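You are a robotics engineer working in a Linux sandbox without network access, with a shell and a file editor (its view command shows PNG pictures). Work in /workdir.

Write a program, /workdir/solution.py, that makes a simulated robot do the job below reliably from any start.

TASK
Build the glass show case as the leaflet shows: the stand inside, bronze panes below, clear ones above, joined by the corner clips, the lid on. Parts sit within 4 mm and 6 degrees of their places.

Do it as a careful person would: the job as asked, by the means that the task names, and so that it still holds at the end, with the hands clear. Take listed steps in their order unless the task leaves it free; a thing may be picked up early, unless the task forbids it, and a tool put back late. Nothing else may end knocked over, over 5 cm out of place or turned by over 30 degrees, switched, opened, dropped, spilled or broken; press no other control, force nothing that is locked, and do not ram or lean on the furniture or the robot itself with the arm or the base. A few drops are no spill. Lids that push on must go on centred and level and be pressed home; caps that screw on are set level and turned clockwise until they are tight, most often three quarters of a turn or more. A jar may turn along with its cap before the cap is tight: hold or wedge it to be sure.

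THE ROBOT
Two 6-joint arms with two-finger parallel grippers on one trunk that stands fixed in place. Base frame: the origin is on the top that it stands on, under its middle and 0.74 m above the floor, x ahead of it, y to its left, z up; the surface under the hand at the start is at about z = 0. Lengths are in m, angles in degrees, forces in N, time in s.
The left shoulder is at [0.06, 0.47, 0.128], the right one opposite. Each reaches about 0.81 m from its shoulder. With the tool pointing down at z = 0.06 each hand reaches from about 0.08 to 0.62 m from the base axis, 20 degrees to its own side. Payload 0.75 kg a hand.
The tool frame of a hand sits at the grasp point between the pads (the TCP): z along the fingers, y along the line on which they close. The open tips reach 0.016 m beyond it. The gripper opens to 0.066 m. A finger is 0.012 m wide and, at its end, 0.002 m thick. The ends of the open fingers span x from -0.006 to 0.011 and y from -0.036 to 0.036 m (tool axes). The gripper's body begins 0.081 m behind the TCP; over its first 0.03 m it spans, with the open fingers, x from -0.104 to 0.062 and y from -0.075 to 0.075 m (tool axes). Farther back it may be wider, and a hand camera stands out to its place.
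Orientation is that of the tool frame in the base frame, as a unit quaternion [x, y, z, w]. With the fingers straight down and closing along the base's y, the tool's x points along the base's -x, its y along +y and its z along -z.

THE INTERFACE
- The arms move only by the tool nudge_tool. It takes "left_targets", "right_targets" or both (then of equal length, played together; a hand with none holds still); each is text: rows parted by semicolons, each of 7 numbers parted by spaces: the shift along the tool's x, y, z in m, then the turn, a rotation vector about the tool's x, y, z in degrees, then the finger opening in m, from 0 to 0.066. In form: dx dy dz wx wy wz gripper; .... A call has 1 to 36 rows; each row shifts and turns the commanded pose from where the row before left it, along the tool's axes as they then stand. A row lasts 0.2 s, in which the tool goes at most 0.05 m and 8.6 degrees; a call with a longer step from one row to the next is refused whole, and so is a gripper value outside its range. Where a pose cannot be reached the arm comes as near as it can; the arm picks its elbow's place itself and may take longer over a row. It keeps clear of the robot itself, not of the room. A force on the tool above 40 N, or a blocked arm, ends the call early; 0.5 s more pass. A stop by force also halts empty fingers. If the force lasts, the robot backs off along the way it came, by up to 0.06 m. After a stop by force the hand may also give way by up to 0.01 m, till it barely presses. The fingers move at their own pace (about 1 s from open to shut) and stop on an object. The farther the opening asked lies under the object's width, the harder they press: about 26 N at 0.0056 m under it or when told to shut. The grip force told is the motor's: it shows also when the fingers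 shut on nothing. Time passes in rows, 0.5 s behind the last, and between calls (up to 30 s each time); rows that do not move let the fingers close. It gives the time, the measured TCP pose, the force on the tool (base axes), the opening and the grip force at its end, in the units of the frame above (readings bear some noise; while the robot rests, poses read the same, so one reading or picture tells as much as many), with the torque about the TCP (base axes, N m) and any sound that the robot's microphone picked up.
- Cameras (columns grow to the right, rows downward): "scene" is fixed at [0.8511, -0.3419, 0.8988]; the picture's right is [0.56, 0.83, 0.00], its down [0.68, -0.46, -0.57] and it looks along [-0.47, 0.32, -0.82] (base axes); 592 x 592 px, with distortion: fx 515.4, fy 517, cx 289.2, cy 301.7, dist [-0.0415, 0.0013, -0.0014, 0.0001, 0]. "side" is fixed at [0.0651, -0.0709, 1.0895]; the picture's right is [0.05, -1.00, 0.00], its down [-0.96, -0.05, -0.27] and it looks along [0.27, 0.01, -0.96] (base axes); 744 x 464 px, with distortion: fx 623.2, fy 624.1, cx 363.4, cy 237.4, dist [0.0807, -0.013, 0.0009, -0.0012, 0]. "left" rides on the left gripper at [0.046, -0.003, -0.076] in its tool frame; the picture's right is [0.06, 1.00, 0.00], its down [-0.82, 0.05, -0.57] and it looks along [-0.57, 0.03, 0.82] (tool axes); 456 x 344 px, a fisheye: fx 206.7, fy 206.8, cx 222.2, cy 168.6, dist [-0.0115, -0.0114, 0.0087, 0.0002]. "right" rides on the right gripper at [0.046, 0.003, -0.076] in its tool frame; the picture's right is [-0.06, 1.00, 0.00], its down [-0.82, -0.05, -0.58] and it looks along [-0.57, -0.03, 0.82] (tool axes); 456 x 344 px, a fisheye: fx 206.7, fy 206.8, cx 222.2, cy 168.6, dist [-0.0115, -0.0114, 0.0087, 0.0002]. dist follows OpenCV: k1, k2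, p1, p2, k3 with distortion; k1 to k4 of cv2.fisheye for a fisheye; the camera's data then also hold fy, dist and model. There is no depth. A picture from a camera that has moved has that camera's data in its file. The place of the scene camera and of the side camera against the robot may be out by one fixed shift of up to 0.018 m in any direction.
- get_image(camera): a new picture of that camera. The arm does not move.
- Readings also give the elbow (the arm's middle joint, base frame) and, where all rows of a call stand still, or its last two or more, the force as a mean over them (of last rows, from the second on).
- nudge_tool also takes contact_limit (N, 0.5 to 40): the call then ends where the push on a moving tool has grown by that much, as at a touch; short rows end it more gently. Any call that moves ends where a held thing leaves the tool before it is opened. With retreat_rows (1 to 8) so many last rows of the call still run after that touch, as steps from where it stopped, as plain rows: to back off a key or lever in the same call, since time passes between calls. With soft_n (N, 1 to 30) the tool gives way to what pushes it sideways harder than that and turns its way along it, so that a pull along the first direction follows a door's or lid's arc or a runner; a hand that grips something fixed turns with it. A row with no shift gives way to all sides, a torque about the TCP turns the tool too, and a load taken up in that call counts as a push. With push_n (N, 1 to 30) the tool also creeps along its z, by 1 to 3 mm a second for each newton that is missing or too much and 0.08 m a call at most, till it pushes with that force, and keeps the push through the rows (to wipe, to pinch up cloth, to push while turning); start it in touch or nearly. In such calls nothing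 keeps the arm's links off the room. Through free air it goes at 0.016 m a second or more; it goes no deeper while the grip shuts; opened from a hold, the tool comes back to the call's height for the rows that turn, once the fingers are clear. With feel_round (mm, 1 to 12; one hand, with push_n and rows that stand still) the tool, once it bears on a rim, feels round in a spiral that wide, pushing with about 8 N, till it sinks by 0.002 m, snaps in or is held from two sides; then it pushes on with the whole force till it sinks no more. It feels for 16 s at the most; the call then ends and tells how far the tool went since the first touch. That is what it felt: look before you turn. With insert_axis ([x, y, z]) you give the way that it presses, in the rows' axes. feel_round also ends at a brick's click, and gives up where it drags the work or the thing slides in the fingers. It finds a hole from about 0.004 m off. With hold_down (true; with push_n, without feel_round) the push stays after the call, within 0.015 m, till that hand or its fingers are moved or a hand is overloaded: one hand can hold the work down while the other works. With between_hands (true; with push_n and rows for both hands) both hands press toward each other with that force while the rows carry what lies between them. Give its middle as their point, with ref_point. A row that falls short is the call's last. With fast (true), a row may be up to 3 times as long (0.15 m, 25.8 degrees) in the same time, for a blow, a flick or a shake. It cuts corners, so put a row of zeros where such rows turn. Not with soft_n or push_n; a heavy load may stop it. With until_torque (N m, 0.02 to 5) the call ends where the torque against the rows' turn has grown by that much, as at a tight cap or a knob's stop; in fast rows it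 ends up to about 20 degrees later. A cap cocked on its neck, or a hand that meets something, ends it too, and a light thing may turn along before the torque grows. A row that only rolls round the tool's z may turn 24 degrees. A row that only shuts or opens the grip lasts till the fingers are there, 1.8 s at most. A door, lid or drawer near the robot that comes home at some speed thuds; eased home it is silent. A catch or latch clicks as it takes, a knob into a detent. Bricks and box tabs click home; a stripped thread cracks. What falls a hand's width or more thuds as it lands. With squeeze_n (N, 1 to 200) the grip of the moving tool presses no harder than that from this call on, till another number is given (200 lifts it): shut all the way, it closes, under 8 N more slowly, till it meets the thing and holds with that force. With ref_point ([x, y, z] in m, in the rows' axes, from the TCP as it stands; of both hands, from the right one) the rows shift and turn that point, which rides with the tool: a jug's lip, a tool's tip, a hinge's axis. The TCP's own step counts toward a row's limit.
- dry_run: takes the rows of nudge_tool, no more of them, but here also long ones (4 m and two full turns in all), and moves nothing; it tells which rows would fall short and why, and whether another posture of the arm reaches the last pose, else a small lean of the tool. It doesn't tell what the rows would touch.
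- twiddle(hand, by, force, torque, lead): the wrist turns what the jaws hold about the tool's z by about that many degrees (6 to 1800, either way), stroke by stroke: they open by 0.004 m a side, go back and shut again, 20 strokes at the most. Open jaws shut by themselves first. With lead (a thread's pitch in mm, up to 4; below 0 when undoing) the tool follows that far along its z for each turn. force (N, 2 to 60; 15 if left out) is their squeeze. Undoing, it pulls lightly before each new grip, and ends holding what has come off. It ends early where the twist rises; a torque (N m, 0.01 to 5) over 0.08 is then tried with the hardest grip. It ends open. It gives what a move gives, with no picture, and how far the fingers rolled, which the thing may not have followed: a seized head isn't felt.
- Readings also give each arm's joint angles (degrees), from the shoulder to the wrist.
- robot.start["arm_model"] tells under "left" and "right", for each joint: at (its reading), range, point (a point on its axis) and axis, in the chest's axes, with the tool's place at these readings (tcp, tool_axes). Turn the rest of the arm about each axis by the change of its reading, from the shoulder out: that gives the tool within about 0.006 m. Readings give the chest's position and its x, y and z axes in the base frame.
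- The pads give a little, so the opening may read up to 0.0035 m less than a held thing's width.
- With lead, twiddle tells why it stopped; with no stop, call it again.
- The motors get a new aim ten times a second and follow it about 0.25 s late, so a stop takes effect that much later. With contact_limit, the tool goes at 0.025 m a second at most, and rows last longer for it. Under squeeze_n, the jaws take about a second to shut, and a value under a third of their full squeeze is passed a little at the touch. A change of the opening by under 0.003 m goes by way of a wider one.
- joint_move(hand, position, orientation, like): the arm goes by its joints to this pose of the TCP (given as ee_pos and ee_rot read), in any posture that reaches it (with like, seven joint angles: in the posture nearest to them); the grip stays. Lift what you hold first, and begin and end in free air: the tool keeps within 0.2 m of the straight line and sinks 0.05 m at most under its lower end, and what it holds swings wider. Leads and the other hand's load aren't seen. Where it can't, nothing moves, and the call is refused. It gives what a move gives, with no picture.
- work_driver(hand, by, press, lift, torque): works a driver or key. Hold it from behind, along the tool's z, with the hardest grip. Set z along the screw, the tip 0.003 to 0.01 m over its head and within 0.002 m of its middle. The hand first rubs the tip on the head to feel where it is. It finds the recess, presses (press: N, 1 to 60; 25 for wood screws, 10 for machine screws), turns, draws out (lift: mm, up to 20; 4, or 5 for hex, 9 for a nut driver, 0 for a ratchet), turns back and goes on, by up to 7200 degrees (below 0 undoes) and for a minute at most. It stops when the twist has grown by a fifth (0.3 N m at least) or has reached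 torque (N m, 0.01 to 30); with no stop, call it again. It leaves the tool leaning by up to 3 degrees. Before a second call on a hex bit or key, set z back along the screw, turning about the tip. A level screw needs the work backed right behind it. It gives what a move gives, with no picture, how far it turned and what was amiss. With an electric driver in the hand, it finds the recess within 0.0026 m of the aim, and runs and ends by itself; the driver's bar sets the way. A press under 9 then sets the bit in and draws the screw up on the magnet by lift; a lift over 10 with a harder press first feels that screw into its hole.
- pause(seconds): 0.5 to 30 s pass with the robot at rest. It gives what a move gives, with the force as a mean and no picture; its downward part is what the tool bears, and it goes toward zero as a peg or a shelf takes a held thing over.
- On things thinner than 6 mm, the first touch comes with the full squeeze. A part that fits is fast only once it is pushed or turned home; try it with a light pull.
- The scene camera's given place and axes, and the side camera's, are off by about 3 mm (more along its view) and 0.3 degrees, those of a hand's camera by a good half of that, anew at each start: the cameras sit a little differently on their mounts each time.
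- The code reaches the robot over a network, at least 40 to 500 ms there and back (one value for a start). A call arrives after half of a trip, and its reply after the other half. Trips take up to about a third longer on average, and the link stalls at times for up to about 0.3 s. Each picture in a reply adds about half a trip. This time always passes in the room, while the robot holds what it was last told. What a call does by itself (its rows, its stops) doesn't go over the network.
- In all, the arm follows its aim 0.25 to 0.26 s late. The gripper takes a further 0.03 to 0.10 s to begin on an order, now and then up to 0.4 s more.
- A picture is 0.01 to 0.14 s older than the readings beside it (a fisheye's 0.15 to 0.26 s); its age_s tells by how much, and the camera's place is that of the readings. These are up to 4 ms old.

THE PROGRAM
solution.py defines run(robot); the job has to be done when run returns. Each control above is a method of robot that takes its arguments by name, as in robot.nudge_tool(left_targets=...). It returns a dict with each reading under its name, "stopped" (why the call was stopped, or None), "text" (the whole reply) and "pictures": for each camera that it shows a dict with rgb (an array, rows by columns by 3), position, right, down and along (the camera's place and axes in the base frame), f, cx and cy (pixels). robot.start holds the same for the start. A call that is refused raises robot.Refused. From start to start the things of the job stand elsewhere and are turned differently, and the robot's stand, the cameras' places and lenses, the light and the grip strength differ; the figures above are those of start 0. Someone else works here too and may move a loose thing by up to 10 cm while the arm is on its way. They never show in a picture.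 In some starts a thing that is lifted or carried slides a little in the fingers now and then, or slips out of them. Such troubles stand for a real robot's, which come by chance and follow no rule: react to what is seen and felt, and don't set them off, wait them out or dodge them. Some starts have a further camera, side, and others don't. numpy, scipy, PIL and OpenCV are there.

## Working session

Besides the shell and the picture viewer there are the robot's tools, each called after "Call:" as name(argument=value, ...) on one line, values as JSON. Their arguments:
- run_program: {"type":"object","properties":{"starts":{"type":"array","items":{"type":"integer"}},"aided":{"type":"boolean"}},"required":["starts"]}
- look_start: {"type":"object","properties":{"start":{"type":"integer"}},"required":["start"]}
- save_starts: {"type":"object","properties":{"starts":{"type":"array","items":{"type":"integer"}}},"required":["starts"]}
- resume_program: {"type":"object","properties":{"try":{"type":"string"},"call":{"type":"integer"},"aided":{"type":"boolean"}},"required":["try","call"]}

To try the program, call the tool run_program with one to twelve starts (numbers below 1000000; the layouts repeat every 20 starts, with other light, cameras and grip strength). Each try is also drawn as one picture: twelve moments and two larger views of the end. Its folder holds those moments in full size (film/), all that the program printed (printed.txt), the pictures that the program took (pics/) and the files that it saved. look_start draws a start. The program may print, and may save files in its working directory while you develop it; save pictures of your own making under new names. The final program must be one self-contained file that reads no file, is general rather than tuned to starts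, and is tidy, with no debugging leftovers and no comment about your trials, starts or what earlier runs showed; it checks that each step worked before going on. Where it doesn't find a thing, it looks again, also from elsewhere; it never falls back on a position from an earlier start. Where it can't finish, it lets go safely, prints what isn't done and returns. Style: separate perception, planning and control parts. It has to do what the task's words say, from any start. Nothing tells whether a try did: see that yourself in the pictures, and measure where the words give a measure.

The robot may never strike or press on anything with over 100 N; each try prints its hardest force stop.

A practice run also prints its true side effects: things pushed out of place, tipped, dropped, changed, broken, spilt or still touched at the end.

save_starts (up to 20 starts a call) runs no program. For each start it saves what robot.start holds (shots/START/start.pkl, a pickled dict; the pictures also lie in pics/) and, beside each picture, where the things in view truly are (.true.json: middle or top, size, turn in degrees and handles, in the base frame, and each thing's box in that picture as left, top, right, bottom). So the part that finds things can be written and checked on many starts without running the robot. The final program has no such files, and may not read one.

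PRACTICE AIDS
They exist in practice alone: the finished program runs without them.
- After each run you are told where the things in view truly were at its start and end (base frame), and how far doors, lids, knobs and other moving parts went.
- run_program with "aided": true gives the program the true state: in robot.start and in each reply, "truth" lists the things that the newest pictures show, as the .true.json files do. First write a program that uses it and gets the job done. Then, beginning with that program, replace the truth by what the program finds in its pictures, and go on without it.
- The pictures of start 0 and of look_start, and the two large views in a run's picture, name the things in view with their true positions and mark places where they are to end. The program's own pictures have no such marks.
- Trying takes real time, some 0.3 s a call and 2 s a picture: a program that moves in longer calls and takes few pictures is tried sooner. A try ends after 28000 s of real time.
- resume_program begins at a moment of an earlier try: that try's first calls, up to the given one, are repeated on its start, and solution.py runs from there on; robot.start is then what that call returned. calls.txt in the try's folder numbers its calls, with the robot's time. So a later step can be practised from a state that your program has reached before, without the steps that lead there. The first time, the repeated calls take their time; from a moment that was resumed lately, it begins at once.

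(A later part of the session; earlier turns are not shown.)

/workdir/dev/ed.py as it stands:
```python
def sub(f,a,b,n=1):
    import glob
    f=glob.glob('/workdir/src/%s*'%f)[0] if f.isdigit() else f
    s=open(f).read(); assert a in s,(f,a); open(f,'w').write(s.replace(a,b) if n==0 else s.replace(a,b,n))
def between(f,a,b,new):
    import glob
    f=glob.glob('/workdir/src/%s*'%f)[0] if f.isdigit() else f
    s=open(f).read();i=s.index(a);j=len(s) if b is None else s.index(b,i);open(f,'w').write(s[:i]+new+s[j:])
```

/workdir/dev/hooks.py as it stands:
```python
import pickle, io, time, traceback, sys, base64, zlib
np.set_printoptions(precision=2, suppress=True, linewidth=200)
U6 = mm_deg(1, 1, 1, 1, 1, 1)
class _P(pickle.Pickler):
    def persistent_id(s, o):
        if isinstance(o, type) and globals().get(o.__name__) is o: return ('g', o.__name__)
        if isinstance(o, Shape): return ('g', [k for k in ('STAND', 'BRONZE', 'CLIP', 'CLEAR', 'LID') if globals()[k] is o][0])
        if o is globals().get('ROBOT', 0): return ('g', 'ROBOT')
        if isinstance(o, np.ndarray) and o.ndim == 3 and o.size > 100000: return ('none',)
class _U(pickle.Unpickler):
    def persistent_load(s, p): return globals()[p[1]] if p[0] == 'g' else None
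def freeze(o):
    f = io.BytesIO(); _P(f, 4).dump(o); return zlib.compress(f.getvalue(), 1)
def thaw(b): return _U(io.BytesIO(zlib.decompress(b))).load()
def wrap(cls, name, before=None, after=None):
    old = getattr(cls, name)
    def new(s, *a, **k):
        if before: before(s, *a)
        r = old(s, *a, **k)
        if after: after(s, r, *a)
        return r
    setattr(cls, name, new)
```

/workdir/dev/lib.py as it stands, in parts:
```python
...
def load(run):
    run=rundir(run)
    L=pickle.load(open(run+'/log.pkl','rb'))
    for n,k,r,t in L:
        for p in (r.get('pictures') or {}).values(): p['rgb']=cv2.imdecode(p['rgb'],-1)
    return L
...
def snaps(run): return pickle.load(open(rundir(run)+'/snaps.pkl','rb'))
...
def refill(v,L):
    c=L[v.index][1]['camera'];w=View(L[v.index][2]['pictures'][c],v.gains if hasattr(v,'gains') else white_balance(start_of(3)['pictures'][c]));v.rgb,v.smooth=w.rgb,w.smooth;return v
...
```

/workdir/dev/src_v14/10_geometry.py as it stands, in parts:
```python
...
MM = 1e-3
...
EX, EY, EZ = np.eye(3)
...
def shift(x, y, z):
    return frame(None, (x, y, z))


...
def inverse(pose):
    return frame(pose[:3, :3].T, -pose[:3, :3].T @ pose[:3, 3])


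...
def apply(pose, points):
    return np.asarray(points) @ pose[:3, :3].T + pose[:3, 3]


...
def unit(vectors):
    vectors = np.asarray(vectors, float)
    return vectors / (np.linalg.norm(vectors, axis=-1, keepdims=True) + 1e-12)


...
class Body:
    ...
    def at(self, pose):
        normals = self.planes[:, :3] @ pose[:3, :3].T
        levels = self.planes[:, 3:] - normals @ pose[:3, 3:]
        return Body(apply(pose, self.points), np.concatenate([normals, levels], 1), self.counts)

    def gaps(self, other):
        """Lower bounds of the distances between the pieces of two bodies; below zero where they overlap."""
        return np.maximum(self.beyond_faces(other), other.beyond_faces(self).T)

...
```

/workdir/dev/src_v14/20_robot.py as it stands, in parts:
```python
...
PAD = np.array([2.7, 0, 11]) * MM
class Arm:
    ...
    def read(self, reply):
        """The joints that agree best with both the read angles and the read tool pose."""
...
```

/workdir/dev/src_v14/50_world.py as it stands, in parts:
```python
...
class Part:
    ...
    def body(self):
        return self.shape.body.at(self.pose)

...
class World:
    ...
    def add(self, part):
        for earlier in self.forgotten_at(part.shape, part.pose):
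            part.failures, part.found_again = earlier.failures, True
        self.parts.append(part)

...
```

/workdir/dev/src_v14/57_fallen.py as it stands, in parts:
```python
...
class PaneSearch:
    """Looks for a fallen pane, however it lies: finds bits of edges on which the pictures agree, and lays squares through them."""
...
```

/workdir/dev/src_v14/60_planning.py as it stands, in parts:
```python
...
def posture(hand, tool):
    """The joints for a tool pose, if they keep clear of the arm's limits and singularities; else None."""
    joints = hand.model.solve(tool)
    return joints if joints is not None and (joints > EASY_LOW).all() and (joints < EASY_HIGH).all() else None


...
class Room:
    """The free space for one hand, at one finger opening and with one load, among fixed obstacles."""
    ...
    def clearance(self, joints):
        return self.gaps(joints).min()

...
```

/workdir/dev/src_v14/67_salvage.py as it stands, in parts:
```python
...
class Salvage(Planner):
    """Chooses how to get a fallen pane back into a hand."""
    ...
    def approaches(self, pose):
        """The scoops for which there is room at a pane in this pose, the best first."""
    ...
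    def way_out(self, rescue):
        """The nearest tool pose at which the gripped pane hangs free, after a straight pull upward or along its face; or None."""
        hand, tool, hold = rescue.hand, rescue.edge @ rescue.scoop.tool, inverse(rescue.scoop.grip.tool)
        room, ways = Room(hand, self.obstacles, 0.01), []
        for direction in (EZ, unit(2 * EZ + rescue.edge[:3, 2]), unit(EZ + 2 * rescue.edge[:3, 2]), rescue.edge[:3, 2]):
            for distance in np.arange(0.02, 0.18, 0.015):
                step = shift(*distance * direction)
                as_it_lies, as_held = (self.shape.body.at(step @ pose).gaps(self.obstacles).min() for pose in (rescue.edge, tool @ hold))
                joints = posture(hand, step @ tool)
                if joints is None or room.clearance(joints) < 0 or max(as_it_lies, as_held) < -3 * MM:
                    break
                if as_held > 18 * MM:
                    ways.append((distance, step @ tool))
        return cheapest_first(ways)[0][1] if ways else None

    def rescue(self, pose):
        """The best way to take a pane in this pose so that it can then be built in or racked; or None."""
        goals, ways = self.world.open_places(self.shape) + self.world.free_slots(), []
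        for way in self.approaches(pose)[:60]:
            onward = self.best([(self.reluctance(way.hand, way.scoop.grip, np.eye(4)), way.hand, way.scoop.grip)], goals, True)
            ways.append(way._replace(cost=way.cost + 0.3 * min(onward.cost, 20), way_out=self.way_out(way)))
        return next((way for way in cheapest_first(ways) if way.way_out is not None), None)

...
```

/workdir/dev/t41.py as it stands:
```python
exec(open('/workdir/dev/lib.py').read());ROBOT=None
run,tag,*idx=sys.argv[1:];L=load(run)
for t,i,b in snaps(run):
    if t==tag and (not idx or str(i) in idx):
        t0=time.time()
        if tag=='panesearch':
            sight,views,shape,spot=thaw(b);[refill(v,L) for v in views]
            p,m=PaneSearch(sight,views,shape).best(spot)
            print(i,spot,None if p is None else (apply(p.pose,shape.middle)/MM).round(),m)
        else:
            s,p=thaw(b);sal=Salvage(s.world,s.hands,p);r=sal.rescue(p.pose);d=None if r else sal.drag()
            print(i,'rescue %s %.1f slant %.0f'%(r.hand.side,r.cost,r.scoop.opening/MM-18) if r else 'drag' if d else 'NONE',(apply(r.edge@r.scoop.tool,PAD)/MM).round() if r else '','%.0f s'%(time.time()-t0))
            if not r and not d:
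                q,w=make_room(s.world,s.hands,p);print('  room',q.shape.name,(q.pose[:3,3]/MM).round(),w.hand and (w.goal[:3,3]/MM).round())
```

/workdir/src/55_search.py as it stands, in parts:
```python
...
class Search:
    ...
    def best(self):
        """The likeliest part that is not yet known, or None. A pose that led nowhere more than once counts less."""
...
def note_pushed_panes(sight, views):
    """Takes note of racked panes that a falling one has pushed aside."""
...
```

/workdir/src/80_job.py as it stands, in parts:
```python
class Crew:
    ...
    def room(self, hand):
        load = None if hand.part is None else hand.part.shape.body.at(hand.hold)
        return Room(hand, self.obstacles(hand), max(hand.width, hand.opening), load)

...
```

```bash
cd /workdir; cat > dev/t47.py <<'E'
exec(open('/workdir/dev/lib.py').read());ROBOT=None
np.set_printoptions(suppress=True,precision=1,linewidth=200)
run='29:574';L=load(run);S=[(i,b) for t,i,b in snaps(run) if t=='panesearch']
for i,b in S[:2]:
    sight,views,shape,spot=thaw(b);[refill(v,L) for v in views]
    note_pushed_panes(sight,views)
    p,m=PaneSearch(sight,views,shape).best(spot)
    sight.world.add(p);sight.world.unexplored=[];sal=Salvage(sight.world,sight.hands,p)
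    A=sal.approaches(p.pose);print(i,len(A),(p.body().points/MM).round()[::2])
    for r in A[:3]:
        hand, tool, hold = r.hand, r.edge @ r.scoop.tool, inverse(r.scoop.grip.tool);room=Room(hand,sal.obstacles,.01)
        print(hand.side,r.cost,r.scoop.opening,apply(tool,PAD)/MM)
        for direction in (EZ, unit(2 * EZ + r.edge[:3, 2]), unit(EZ + 2 * r.edge[:3, 2]), r.edge[:3, 2]):
            o=[]
            for distance in np.arange(0.02, 0.13, 0.015):
                step = shift(*distance * direction)
                a,b_=(shape.body.at(step @ pose).gaps(sal.obstacles).min() for pose in (r.edge, tool @ hold));j=posture(hand,step@tool)
                o.append('%.0f/%.0f/%s'%(a/MM,b_/MM,'x' if j is None else '%.0f'%(room.clearance(j)/MM)))
            print('   ',direction,o)
E
python3 dev/t47.py
```

```text
344 115 [[ 99. -87.  17.]
 [ 95. -87.  16.]
 [ 71. -44. 113.]
 [ 67. -43. 112.]]
right 1.5231966724893409 0.018000000000000002 [ 56.9 -98.7 116.7]
    [0. 0. 1.] ['-12/-11/18', '-6/-6/19', '-1/-0/20', '4/5/20', '10/10/35', '15/16/48', '20/21/46', '25/26/44']
    [-0.1  0.1  1. ] ['-14/-13/16', '-10/-9/14', '-7/-6/15', '-3/-2/19', '1/1/33', '4/5/48', '8/9/48', '12/12/46']
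    [-0.2  0.3  0.9] ['-16/-15/14', '-14/-14/10', '-13/-12/9', '-11/-10/17', '-9/-8/30', '-7/-6/44', '-5/-5/50', '-4/-3/48']
    [-0.3  0.4  0.9] ['-19/-18/11', '-19/-18/5', '-19/-18/3', '-19/-18/13', '-19/-18/25', '-19/-18/38', '-19/-18/51', '-19/-18/51']
right 1.6388501552908734 0.033 [  60.5 -100.2  115.9]
    [0. 0. 1.] ['-12/-7/18', '-6/-1/18', '-1/0/18', '4/2/26', '10/3/40', '15/4/41', '20/8/40', '25/11/39']
    [-0.1  0.1  1. ] ['-14/-10/16', '-10/-4/14', '-7/-4/12', '-3/-4/24', '1/-4/37', '4/-4/43', '8/-4/41', '12/-4/39']
    [-0.2  0.3  0.9] ['-16/-12/14', '-14/-8/11', '-13/-10/7', '-11/-12/19', '-9/-14/32', '-7/-16/45', '-5/-18/43', '-4/-19/42']
    [-0.3  0.4  0.9] ['-19/-15/12', '-19/-12/7', '-19/-16/3', '-19/-20/14', '-19/-16/25', '-19/-13/39', '-19/-17/46', '-19/-8/45']
right 1.7186490855014465 0.018000000000000002 [ 55.7 -96.7 121.1]
    [0. 0. 1.] ['-12/-11/17', '-6/-6/17', '-1/-0/19', '4/5/24', '10/10/39', '15/16/48', '20/21/46', '25/26/44']
    [-0.1  0.1  1. ] ['-14/-13/14', '-10/-9/12', '-7/-6/13', '-3/-2/23', '1/1/38', '4/5/50', '8/9/48', '12/12/46']
    [-0.2  0.3  0.9] ['-16/-15/12', '-14/-14/9', '-13/-12/8', '-11/-10/21', '-9/-8/35', '-7/-6/49', '-5/-5/50', '-4/-3/48']
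    [-0.3  0.4  0.9] ['-19/-18/9', '-19/-18/7', '-19/-18/5', '-19/-18/17', '-19/-18/29', '-19/-18/42', '-19/-18/52', '-19/-18/50']
356 118 [[ 99. -88.  18.]
 [ 95. -87.  16.]
 [ 71. -45. 114.]
 [ 67. -44. 112.]]
right 1.540862737753415 0.018000000000000002 [ 56.9 -99.6 117.3]
    [0. 0. 1.] ['-11/-10/18', '-6/-5/20', '-1/0/21', '5/5/21', '10/10/35', '15/16/48', '20/21/46', '25/26/44']
    [-0.1  0.1  1. ] ['-13/-13/17', '-10/-9/15', '-6/-5/15', '-3/-2/20', '1/2/34', '5/5/49', '8/9/48', '12/12/46']
    [-0.2  0.3  0.9] ['-16/-15/15', '-14/-13/11', '-12/-11/10', '-10/-10/18', '-9/-8/31', '-7/-6/45', '-5/-4/50', '-3/-2/48']
    [-0.3  0.4  0.9] ['-18/-17/12', '-18/-17/6', '-18/-17/4', '-18/-17/14', '-18/-17/26', '-18/-17/39', '-18/-17/52', '-18/-17/51']
right 1.6545525512122519 0.033 [  60.4 -101.1  116.5]
    [0. 0. 1.] ['-11/-7/19', '-6/-1/19', '-1/-0/18', '5/1/27', '10/2/41', '15/4/40', '20/8/40', '25/11/39']
    [-0.1  0.1  1. ] ['-13/-10/17', '-10/-4/15', '-6/-5/13', '-3/-5/24', '1/-5/38', '5/-4/42', '8/-4/41', '12/-4/39']
    [-0.2  0.3  0.9] ['-16/-12/15', '-14/-8/11', '-12/-9/8', '-10/-11/20', '-9/-14/33', '-7/-16/44', '-5/-18/43', '-3/-19/42']
    [-0.3  0.4  0.9] ['-18/-15/13', '-18/-11/8', '-18/-15/4', '-18/-19/15', '-18/-16/26', '-18/-13/39', '-18/-17/46', '-18/-7/45']
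right 1.719233906505125 0.018000000000000002 [ 55.6 -97.7 121.7]
    [0. 0. 1.] ['-11/-10/18', '-6/-5/18', '-1/0/20', '5/5/25', '10/10/40', '15/16/48', '20/21/46', '25/26/43']
    [-0.1  0.1  1. ] ['-13/-13/15', '-10/-9/13', '-6/-5/14', '-3/-2/24', '1/2/38', '5/5/49', '8/9/47', '12/12/45']
    [-0.2  0.3  0.9] ['-16/-15/13', '-14/-13/9', '-12/-11/9', '-10/-10/22', '-9/-8/35', '-7/-6/49', '-5/-4/49', '-3/-2/48']
    [-0.3  0.4  0.9] ['-18/-17/10', '-18/-17/7', '-18/-17/6', '-18/-17/18', '-18/-17/30', '-18/-17/43', '-18/-17/52', '-18/-17/50']
```

```bash
cd /workdir; python3 - <<'E'
exec(open('dev/ed.py').read())
sub('67','''        room, ways = Room(hand, self.obstacles, 0.01), []
        for direction in (EZ, unit(2 * EZ + rescue.edge[:3, 2]), unit(EZ + 2 * rescue.edge[:3, 2]), rescue.edge[:3, 2]):
''','''        room, ways, (along, _, outward) = Room(hand, self.obstacles, 0.01), [], rescue.edge[:3, :3].T
        for direction in unit([EZ, 2 * EZ + outward, EZ + 2 * outward, outward, 2 * EZ + along, 2 * EZ - along]):
''')
E
python3 dev/t46.py 29:574 | grep -v "{"
```

```text
29:574 344 2 [(array([  47., -175.,   15.]), np.float64(9.5))] 0.3 s
   found [  66. -114.   82.] 0.7112255706170723
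   rescue None
29:574 356 2 [(array([  47., -175.,   15.]), np.float64(9.0))] 0.3 s
   found [  66. -115.   82.] 0.6223671057277717
   rescue None
29:574 368 2 [(array([  47., -175.,   15.]), np.float64(9.8))] 0.3 s
   found [  67. -115.   82.] 0.6370431518183206
   rescue ('right', np.float64(2.205704583730226), np.float64(0.033))
29:574 380 2 [] 0.2 s
```

```bash
cd /workdir; cat src/70_control.py; cat src/20_robot.py | head -120
```

```text
# ======================================================================================
# Control
# ======================================================================================

class Lag:
    """How far an arm's joints stay off their aims; it is learnt on the way.

    For each joint the terms are: a constant, sag under weight, friction, and friction that grows with weight.
    """

    USUAL = np.radians([(0, 0, 0.15, 0), (-0.17, -0.2, 0.42, 0.13), (0, -0.13, 0.1, 0.08),
                        (0, -0.7, 0.11, 0), (0, -0.6, 0.13, 0), (0, -0.5, 0.13, 0)])
    SPREAD = np.radians([(0.03, 0, 0.05, 0), (0.15, 0.1, 0.2, 0.08), (0.15, 0.06, 0.15, 0.06),
                         (0.04, 0.3, 0.04, 0), (0.04, 0.3, 0.04, 0), (0.04, 0, 0.04, 0)])
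    NOISE = np.radians([0.12, 0.16, 0.22, 0.2, 0.25, 0.2])

    def __init__(self, arm):
        self.arm, self.terms, self.covariance = arm, self.USUAL, self.SPREAD[..., None] ** 2 * np.eye(4)

    def factors(self, joints, heading):
        weight = self.arm.weight(joints)
        return np.stack(np.broadcast_arrays(1, weight, heading, heading * np.abs(weight)), 1)

    def aim_for(self, joints, heading=0):
        """What the motors must be told for the joints to stop at these angles when they come with this heading."""
        return joints + (self.factors(joints, heading) * self.terms).sum(1)

    def learn(self, aim, joints, heading, moved):
        factors = self.factors(joints, heading) * moved[:, None]
        leverage = np.einsum("jab,jb->ja", self.covariance, factors)
        gain = leverage / ((leverage * factors).sum(1) + self.NOISE ** 2)[:, None]
        self.terms = self.terms + gain * np.clip(aim - self.aim_for(joints, heading), -1.2 * DEG, 1.2 * DEG)[:, None]
        self.covariance = self.covariance - gain[..., None] * leverage[:, None] + (0.12 * self.SPREAD[..., None]) ** 2 * np.eye(4)


class Hand:
    """One arm with its gripper: sends it along joint paths, making up for sag and friction."""

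    WAIST, SHOULDER, ELBOW, ROLL = np.eye(6)[[0, 1, 2, 5]]

    def __init__(self, robot, side, base, hands):
        self.robot, self.side, self.hands = robot, side, hands
        self.arm = Arm(side, robot.start)
        self.model = Calibration(self.arm, base)
        self.part = self.hold = self.grip = None
        self.read(robot.start)
        self.aim, self.opening = self.joints, WIDE_OPEN
        self.heading, self.lag = np.zeros(6), Lag(self.arm)
        self.lens = View(robot.start["pictures"][side])
        self.lens.blockers = self.in_own_sight(WIDE_OPEN)

    def read(self, reply):
        self.joints, self.width = self.arm.read(reply), reply[self.side + "_width"]
        self.carry()

    def carry(self):
        if self.part is not None and self.part.holder is self:
            self.part.pose = self.tool() @ self.hold

    def tool(self):
        return self.model.tool(self.joints)

    def expect_camera(self, noise):
        return self.model.expect(lambda x: self.model.camera(self.joints, x), noise)

    def outline(self, joints=None):
        links = self.model.links(self.joints if joints is None else joints)
        return union([outline(links, self.width), TURRET.at(links[0])])

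    def in_own_sight(self, width):
        """The parts of the hand that its camera sees, in the camera's frame."""
        return union([fingers(round(width / MM)), RAIL]).at(inverse(self.model.seat()))

    def grasp(self, part, grip, pose):
        """Notes that a part, at about this pose, is in the hand; the pads let it only slide and turn between them."""
        pad, actual = grip.tool @ shift(*PAD), inverse(pose) @ self.tool() @ shift(*PAD)
        if part.shape.round_grip:
            pad = turn(EZ, np.arctan2(actual[1, 1], actual[0, 1]) - np.arctan2(pad[1, 1], pad[0, 1])) @ pad
        slip = motion_of(inverse(pad) @ actual) * (1, 0, 1, 0, 1, 0)
        self.part, self.grip, self.hold = part, grip, inverse(pad @ motion(slip) @ shift(*-PAD))
        part.holder, part.racked, part.fallen = self, False, False
        self.carry()

    def right_way_up(self, goal):
        """Describes the held part by that twin of it whose z points up at a goal; gives the goal for this twin."""
        twin = max(self.part.shape.twins, key=lambda each: round((goal @ each)[2, 2], 1))
        self.hold, self.grip = self.hold @ twin, self.grip._replace(tool=inverse(twin) @ self.grip.tool)
        self.carry()
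        return goal @ twin

    def feels(self, grip):
        """Whether the opening is that of fingers shut on a part with this grip."""
        return max(MM, grip.width - 4.5 * MM) < self.width < grip.width + 2.5 * MM

    def has_lost_part(self):
        return self.part is not None and self.part.holder is self and self.width < MM

    def off_centre(self):
        """How far the pads hold the part from the planned point."""
        return np.linalg.norm(apply(inverse(self.hold), PAD) - apply(self.grip.tool, PAD))

    def close_on(self, part, grip, error=np.eye(4)):
        """Shuts the fingers on a part; error is how this hand's reckoning differs from that of the part's pose."""
        opening, pose = self.opening, error @ part.pose
        self.set_opening(0, 2)
        if not self.feels(grip):
            self.set_opening(opening)
            raise Trouble(f"the fingers missed the {part.shape.name}")
        self.grasp(part, grip, pose)

    def release(self, play):
        if self.part is not None and self.part.holder is self:
            self.part.holder = None
        self.part = None
        self.set_opening(max(self.opening, self.width + 2 * MM + play))

    def spread_of_part(self, slid=0):
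        """The spread of the held part's pose; slid is how much more it may have slid and turned between the pads."""
        return spread_about(self.part.pose, self.tool() @ shift(*PAD), self.part.shape.in_hand + slid)

    def present_grip(self):
        return Grip(inverse(self.hold), self.grip.width)

    def take_reply(self, reply):
        for hand in self.hands:
            hand.read(reply)

    def synchronise(self):
        """Sets the commanded pose, which the rows build on, to a known one where the hand stands."""
        aim = self.lag.aim_for(self.joints)
        pose = self.arm.tool(aim)
        like = np.insert(np.degrees(aim * self.arm.signs), 2, 0)
        try:
            self.take_reply(self.robot.joint_move(hand=self.side, position=pose[:3, 3].tolist(), like=like.tolist(),
                                                  orientation=Rotation.from_matrix(pose[:3, :3]).as_quat().tolist()))
        except self.robot.Refused:
            aim = self.joints
        self.aim, self.heading = aim, np.zeros(6)

    def send(self, aims):
        """Plays one row for each aim, or more where the step is too long."""
        aims = [each for before, aim in zip([self.aim] + aims, aims) for each in self.leg(before, aim, (0.048, 8.3 * DEG))]
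        for first in range(0, len(aims), 36):
            poses = [self.arm.tool(aim) for aim in [self.aim] + aims[first:first + 36]]
            steps = [motion_of(inverse(one) @ other) / np.repeat([1, DEG], 3) for one, other in zip(poses, poses[1:])]
            rows = "; ".join(" ".join(f"{value:.7f}" for value in [*step, self.opening]) for step in steps)
            try:
                reply = self.robot.nudge_tool(**{self.side + "_targets": rows})
            except self.robot.Refused as refusal:
                self.synchronise()
                raise Trouble(f"the {self.side} arm refused a move: {refusal}") from refusal
            self.aim = aims[first:first + 36][-1]
            self.take_reply(reply)
            if reply["stopped"] or "out of reach" in reply["text"]:
                for hand in self.hands if reply["stopped"] else [self]:
                    hand.synchronise()
                raise Trouble(f"the {self.side} arm: {reply['stopped'] or 'out of reach'}")
            for hand in self.hands:
                if hand.has_lost_part():
                    raise Trouble(f"the {hand.part.shape.name} slipped out of the {hand.side} hand")

    def play(self, path, free):
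        """Goes through postures, one for each row; in free air it learns how far the joints fall short."""
        aims, run = [], np.zeros(6)
        for before, joints in zip([self.joints] + path, path):
            step = joints - before
            run = step + run * (run * step >= 0)
            self.heading = np.clip(self.heading + step / (0.06 * DEG), -1, 1)
            aims += [self.lag.aim_for(each, self.heading) for each in ((joints,) if aims else (before, joints))]
        self.send(aims + aims[-1:])
        if free:
            self.lag.learn(self.aim, self.joints, self.heading, np.abs(run) > 0.5 * DEG)

    def follow(self, waypoints):
        """Goes through joint waypoints in free air, easing in and out at each."""
        path = [self.joints]
        for waypoint in waypoints:
            path += self.leg(path[-1], waypoint)
        self.play(path[1:], True)

    def leg(self, start, end, longest=(0.036, 7.5 * DEG)):
        """Rows between two postures, none with more than the longest shift and turn."""
        count = 1
        while True:
            shares = np.linspace(0, 1, count + 1)
            shares = shares - 0.6 * np.sin(2 * np.pi * shares) / (2 * np.pi) * min(1, 6 / count)
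            path = [start + share * (end - start) for share in shares]
            poses = [self.arm.tool(joints) for joints in path]
            steps = np.array([offset(one, other) for one, other in zip(poses, poses[1:])])
            excess = (np.linalg.norm(steps.reshape(-1, 2, 3), axis=2) / longest).max()
            if excess <= 1:
                return path[1:]
            count = max(count + 1, int(count * excess))

    def glide(self, tools, pace=4 * MM, free=False):
        """Goes in straight lines through tool poses."""
        path = []
        for before, tool in zip([self.tool()] + tools, tools):
            step = offset(before, tool)
            count = int(max(np.linalg.norm(step[:3]), 0.1 * np.linalg.norm(step[3:])) / pace) + 1
            path += [self.model.solve(nudged(before, step * share / count)) for share in range(1, count + 1)]
        if any(joints is None for joints in path):
            raise Trouble(f"the {self.side} arm cannot reach that far")
        self.play(path, free)

    def reach(self, tools, tolerance, pace=6 * MM):
        """Glides through tool poses in free air, and once or twice more to the last while the pads are not there."""
        self.glide(tools, pace, True)
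        if np.linalg.norm(self.misses(tools[-1], PAD)) > tolerance + 9 * MM:
            raise Trouble(f"something is in the way of the {self.side} hand")
        for _ in range(2):
            if np.linalg.norm(self.misses(tools[-1], PAD)) > tolerance:
                self.glide(tools[-1:], pace, True)

    def lower(self, tool):
        """Sinks to a tool pose stage by stage, but no farther once something bears the hand up."""
        heights = np.array([22, 15, 10, 5, 0]) * MM
        for height in heights[heights < self.tool()[2, 3] - tool[2, 3] - 4 * MM]:
            before = self.tool()[2, 3]
            self.glide([raised(tool, height)], 3 * MM)
            if self.tool()[2, 3] > max(tool[2, 3] + height + 5 * MM, before - 4 * MM):
                return

    def misses(self, tool, points, joints=None):
        """How far points of the tool frame are from where they would be at a tool pose."""
        return apply(tool, points) - apply(self.model.tool(self.joints if joints is None else joints), points)

    def nearest(self, tool, points):
        """The joints that bring points of the tool frame nearest to their goals while the elbow stays as it is."""
        joints, moving = self.joints.copy(), self.ELBOW == 0
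        weights = 1 / (np.array([0.15, 0.15, 0.6]) * MM * np.sqrt(len(points)))
        for _ in range(3):
            jacobian = np.kron(np.eye(2), self.model.base()[:3, :3]) @ self.arm.jacobian(joints)[:, moving]
            rows = weights[:, None] * swing(points @ tool[:3, :3].T) @ jacobian
            wanted = np.r_[(self.misses(tool, points, joints) * weights).ravel(), offset(self.model.tool(joints), tool)[3:] / DEG]
            joints[moving] += np.linalg.lstsq(np.r_[rows.reshape(-1, 5), jacobian[3:] / DEG], wanted, rcond=None)[0]
        return joints

    def astray(self, tool, points):
        """How far sideways of their goals a stroke of the shoulder alone would take the points."""
        goal = self.nearest(tool, points)
        stroked = self.joints + self.SHOULDER * (goal - self.joints)
        return np.linalg.norm(self.misses(self.model.tool(goal), points, stroked)[:, :2], axis=1).max()

    def line_up(self, tool, points, tolerance):
        """Sets the wrist and waist so that a stroke of the shoulder alone takes the points to their goals.

        Shoulder and elbow have much friction and rest meanwhile. The wrist takes no small steps, so it gets a jolt.
        """
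        trim, light = np.zeros(6), 1 - self.SHOULDER - self.ELBOW
        for attempt in range(4):
            if self.astray(tool, points) < tolerance * (1 + 0.2 * attempt):
                return
            step = light * (self.nearest(tool, points) - self.joints)
            self.heading = self.ROLL + self.WAIST * np.clip(self.heading + step / (0.03 * DEG), -1, 1)
            goal = self.joints + step
            aim = self.lag.aim_for(goal, self.heading * (1 - 0.5 * self.WAIST)) + trim
            self.send(self.leg(self.aim, aim - 5 * DEG * self.ROLL) + [aim] * 3)
            trim = 0.5 * trim + 0.4 * light * np.clip(goal - self.joints, -0.4 * DEG, 0.4 * DEG)

    def stroke(self, height, point):
        """Lowers a point of the tool frame to a height with the shoulder alone."""
        now, lower = (apply(self.model.tool(self.joints + step * self.SHOULDER), point)[2] for step in (0, DEG))
        angle = (height - now) / (lower - now) * DEG
        taken_up = self.aim + self.SHOULDER * (self.lag.aim_for(self.joints, 1) - self.aim)
        self.send([taken_up + share * angle * self.SHOULDER for share in (0, 0.3, 0.6, 0.85, 1, 1)])
        self.heading = np.where(self.SHOULDER, 1, self.heading)

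    def set_opening(self, opening, rows=1):
        self.opening = float(np.clip(opening, 0, WIDE_OPEN))
        self.send([self.aim] * rows)


# ======================================================================================
# The robot: kinematics, outline and calibration
# ======================================================================================

SIDES = ("left", "right")
WIDE_OPEN = 0.066
PAD = np.array([2.7, 0, 11]) * MM


class Arm:
    """One arm's kinematics in the base frame, as its motors read them."""

    AXES = (EZ, EY, EY, EZ, EY, EZ)
    LEVERS = np.array([(0, 0, 0), (0, 0, 0), (0.05955, 0, 0.3), (0, 0, 0.3), (0, 0, 0), (0, 0, 0)])
    HAND = 0.1998
    LOW = np.radians([-175, -104, 13, -175, -105, -175])
    HIGH = np.radians([175, 70, 178, 175, 126, 175])
    MASSES = ((1, 0.8, (0.042, 0, 0.21)), (2, 0.75, (0, 0, 0.165)), (5, 0.9, (-0.008, 0, 0.09)))

    def __init__(self, side, start):
        self.side = side
        self.shoulder = np.round(start["chest position"], 3) + start["arm_model"][side]["point"][1]
        self.signs = np.array([-1, 1, 1, -1, 1, -1]) if side == "left" else np.ones(6)

    def links(self, joints):
        """The frames behind the six joints, and the tool's."""
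        poses = [frame(None, self.shoulder)]
        for axis, angle, lever in zip(self.AXES, joints, self.LEVERS):
            poses.append(poses[-1] @ frame(rot(axis, angle), lever))
        return np.array(poses[1:] + [poses[-1] @ shift(0, 0, self.HAND)])

    def tool(self, joints):
        return self.links(joints)[-1]

    def axes(self, links):
        return np.einsum("nij,nj->ni", links[:6, :3, :3], self.AXES)

    def jacobian(self, joints):
        links = self.links(joints)
        axes = self.axes(links)
        return np.r_[np.cross(axes, links[6, :3, 3] - links[:6, :3, 3]).T, axes.T]

    def weight(self, joints):
        """The torque of the arm's own weight on each joint."""
        links = self.links(joints)
        axes, torque = self.axes(links), np.zeros(6)
        for link, mass, centre in self.MASSES:
            lever = (apply(links[link], centre) - links[:6, :3, 3]) * (np.arange(6) <= link)[:, None]
            torque += 9.81 * mass * (axes[:, 1] * lever[:, 0] - axes[:, 0] * lever[:, 1])
        return torque

    def solve(self, pose):
        """The joints (elbow up, wrist bent forward) for a tool pose, or None if it is out of reach."""
        wrist = pose[:3, 3] - pose[:3, 2] * self.HAND - self.shoulder
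        upper, fore = np.linalg.norm(self.LEVERS[2:4], axis=1)
        kink = np.arctan2(self.LEVERS[2, 0], self.LEVERS[2, 2])
        cosine = (wrist @ wrist - upper ** 2 - fore ** 2) / (2 * upper * fore)
        if abs(cosine) >= 1:
            return None
        bend = np.arccos(cosine)
        waist = np.arctan2(wrist[1], wrist[0])
        lean = np.arctan2(np.hypot(*wrist[:2]), wrist[2]) - np.arctan2(fore * np.sin(bend), upper + fore * cosine)
        rest = (rot(EZ, waist) @ rot(EY, lean + bend)).T @ pose[:3, :3]
        joints = np.array([waist, lean - kink, bend + kink, np.arctan2(rest[1, 2], rest[0, 2]),
                           np.arccos(np.clip(rest[2, 2], -1, 1)), np.arctan2(rest[2, 1], -rest[2, 0])])
        return joints if (joints > self.LOW).all() and (joints < self.HIGH).all() else None

    def read(self, reply):
        """The joints that agree best with both the read angles and the read tool pose."""
        joints = np.radians(np.delete(reply[self.side + "_joint angles"], 2)) * self.signs
        pose = frame(Rotation.from_quat(reply[self.side + "_ee_rot"]).as_matrix(), reply[self.side + "_ee_pos"])
        trust = 1 / np.repeat([0.08 * MM, 0.06 * DEG], 3)
        rows = np.r_[self.jacobian(joints) * trust[:, None], np.eye(6) / (0.04 * DEG)]
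        misses = np.r_[offset(self.tool(joints), pose) * trust, np.zeros(6)]
        return joints + np.linalg.lstsq(rows, misses, rcond=None)[0]


FINGER = union([
    hull([(x, y, 16.5) for x in (-2, 8) for y in (0, 2.3)] + [(x, y, -47) for x in (-24.5, 21) for y in (5, 29)]),
    hull([(x, y, z) for x, z in ((24, -43), (31, -47), (31, -57), (24, -81), (-30, -81), (-25, -47)) for y in (3, 31)])])
RAIL = box((-36, 30), (-75, 75), (-135, -79))
FRONT = union([RAIL, box((-106, -30), (-30, 30), (-150, -77)), box((30, 64), (-20, 20), (-110, -62))])
PALM = union([FRONT, box((-40, 40), (-40, 40), (-225, -135))])
TRUNK = cylinder(40, 0, 900, 8)
TURRET = cylinder(85, -128, 35, 8)
FEET = union([cylinder(68, 0, 70)] + [piece.at(shift(0, side * 0.47, 0)) for side in (1, -1) for piece in (
    cylinder(122, 0, 20).at(shift(0.03, 0, 0)), box((-170, 130), (-75, 75), (0, 165)))])
LIMBS = ((1, box((-35, 75), (-45, 45), (0, 330))), (2, box((-30, 30), (-42, 42), (0, 205))),
         (3, box((-24, 24), (-40, 40), (-95, 0))))


@functools.lru_cache(maxsize=None)
def fingers(width_mm):
    """Each finger's blade and root, in the tool frame."""
    return union([FINGER.at(np.diag([1.0, side, 1, 1]) @ shift(0, width_mm * MM / 2, 0)) for side in (1, -1)])


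@functools.lru_cache(maxsize=None)
def jaws(width):
    """The space between the fingertips, in the tool frame."""
    return box((-2, 8), np.array([-0.5, 0.5]) * width / MM, (0, 14))


def outline(links, width):
    """The moving body of an arm."""
    hand = union([fingers(round(width / MM)), PALM]).at(links[6])
    return union([hand] + [limb.at(links[index]) for index, limb in LIMBS])


Forecast = collections.namedtuple("Forecast", "pose spread slopes")


class Calibration:
    """Where an arm truly is, in the case frame, when its motors read given angles.

    The unknowns are the pose of its foot, each joint's offset and give under weight, and its camera's seat.
    """

    SPREAD = np.r_[12 * MM, 12 * MM, 5 * MM, np.array([0.5, 0.5, 0.8]) * DEG, np.full(6, 2 * DEG),
                   np.array([0.01, 0.3, 0.3, 2, 2, 2]) * DEG, np.full(3, 1.7 * MM), np.full(3, 0.17 * DEG)]
```

```bash
cd /workdir; python3 - <<'E'
exec(open('dev/ed.py').read())
sub('67','''        room, ways, (along, _, outward) = Room(hand, self.obstacles, 0.01), [], rescue.edge[:3, :3].T
        for direction in unit([EZ, 2 * EZ + outward, EZ + 2 * outward, outward, 2 * EZ + along, 2 * EZ - along]):
''','''        room, ways, outward = Room(hand, self.obstacles, 0.01), [], rescue.edge[:3, 2]
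        for direction in unit([EZ, 2 * EZ + outward, EZ + 2 * outward, outward]):
''')
E
diff -r dev/src_v14 src; python3 dev/unused.py; cat src/*.py > solution.py; cp -r src dev/src_v15; cp solution.py dev/final_v2.py; python3 -c "
import ast;ast.parse(open('solution.py').read())"; python3 -m pyflakes solution.py 2>&1 | head; grep -n -i "truth\|open(\|pickle\|debug\|start [0-9]" solution.py; head -40 solution.py; python3 dev/t41.py 29:570 salvage | head -5
```

```text
diff -r dev/src_v14/55_search.py src/55_search.py
162c162
<         if found.support > 0.42 and found.count > 30:
---
>         if found.support > max(Search.CONVINCING, shape.usual_support) and found.count > 30:
167a168,176
> def note_pushed_panes(sight, views):
>     """Takes note of racked panes that a falling one has pushed aside."""
>     for part in [part for part in sight.world.parts if part.racked]:
>         found = sight.measure(views, {part: (part.pose, np.diag(2 * part.shape.in_rack))}, 14)[part]
>         if found.support > part.shape.usual_support and found.count > 80 and part.shape.apart(part.pose, found.pose) > 3 * MM:
>             part.pose = found.pose
>             sight.world.untouched.discard(part)
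> 
> 
172a182
>     note_pushed_panes(sight, views)
diff -r dev/src_v14/67_salvage.py src/67_salvage.py
34,35c34,35
<         room, ways = Room(hand, self.obstacles, 0.01), []
<         for direction in (EZ, unit(2 * EZ + rescue.edge[:3, 2]), unit(EZ + 2 * rescue.edge[:3, 2]), rescue.edge[:3, 2]):
---
>         room, ways, outward = Room(hand, self.obstacles, 0.01), [], rescue.edge[:3, 2]
>         for direction in unit([EZ, 2 * EZ + outward, EZ + 2 * outward, outward]):
diff -r dev/src_v14/80_job.py src/80_job.py
371c371,372
<         part, transfer = choose(self.world, self.hands, held or spare)
---
>         in_the_way = [part for part in spare if part.level() > BOARD_TOP + 10 * MM]
>         part, transfer = choose(self.world, self.hands, held or in_the_way or spare)
unused []
entry ['attempt']
entry ['attempt']
max line 141 over130 11 lines 2800
triple blanks []
python3.13: No module named pyflakes
"""Builds the glass show case: stand, bronze panes, corner clips, clear panes, lid.

All planning is done in the case frame: its origin lies on the table under the plinth's middle,
its x runs along the racks, its y toward the bronze rack, its z up.
"""
import collections
import contextlib
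import functools
import itertools

import cv2
import numpy as np
from scipy.ndimage import maximum_filter1d
from scipy.optimize import linear_sum_assignment, linprog
from scipy.sparse.csgraph import dijkstra
from scipy.spatial import ConvexHull
from scipy.spatial.transform import Rotation

# ======================================================================================
# Geometry
# ======================================================================================

MM = 1e-3
DEG = np.pi / 180
EX, EY, EZ = np.eye(3)


def rot(axis, angle):
    """Rotation matrix about a unit axis."""
    x, y, z = axis
    cross = np.array([[0, -z, y], [z, 0, -x], [-y, x, 0]], float)
    return np.eye(3) + np.sin(angle) * cross + (1 - np.cos(angle)) * cross @ cross


def frame(rotation=None, position=None):
    pose = np.eye(4)
    if rotation is not None:
        pose[:3, :3] = rotation
    if position is not None:
        pose[:3, 3] = position
125 drag  16 s
142 rescue right 5.2 slant 40 [-109.   78.   53.] 6 s
231 rescue right 1.1 slant 0 [ 79.  18. 136.] 6 s
```

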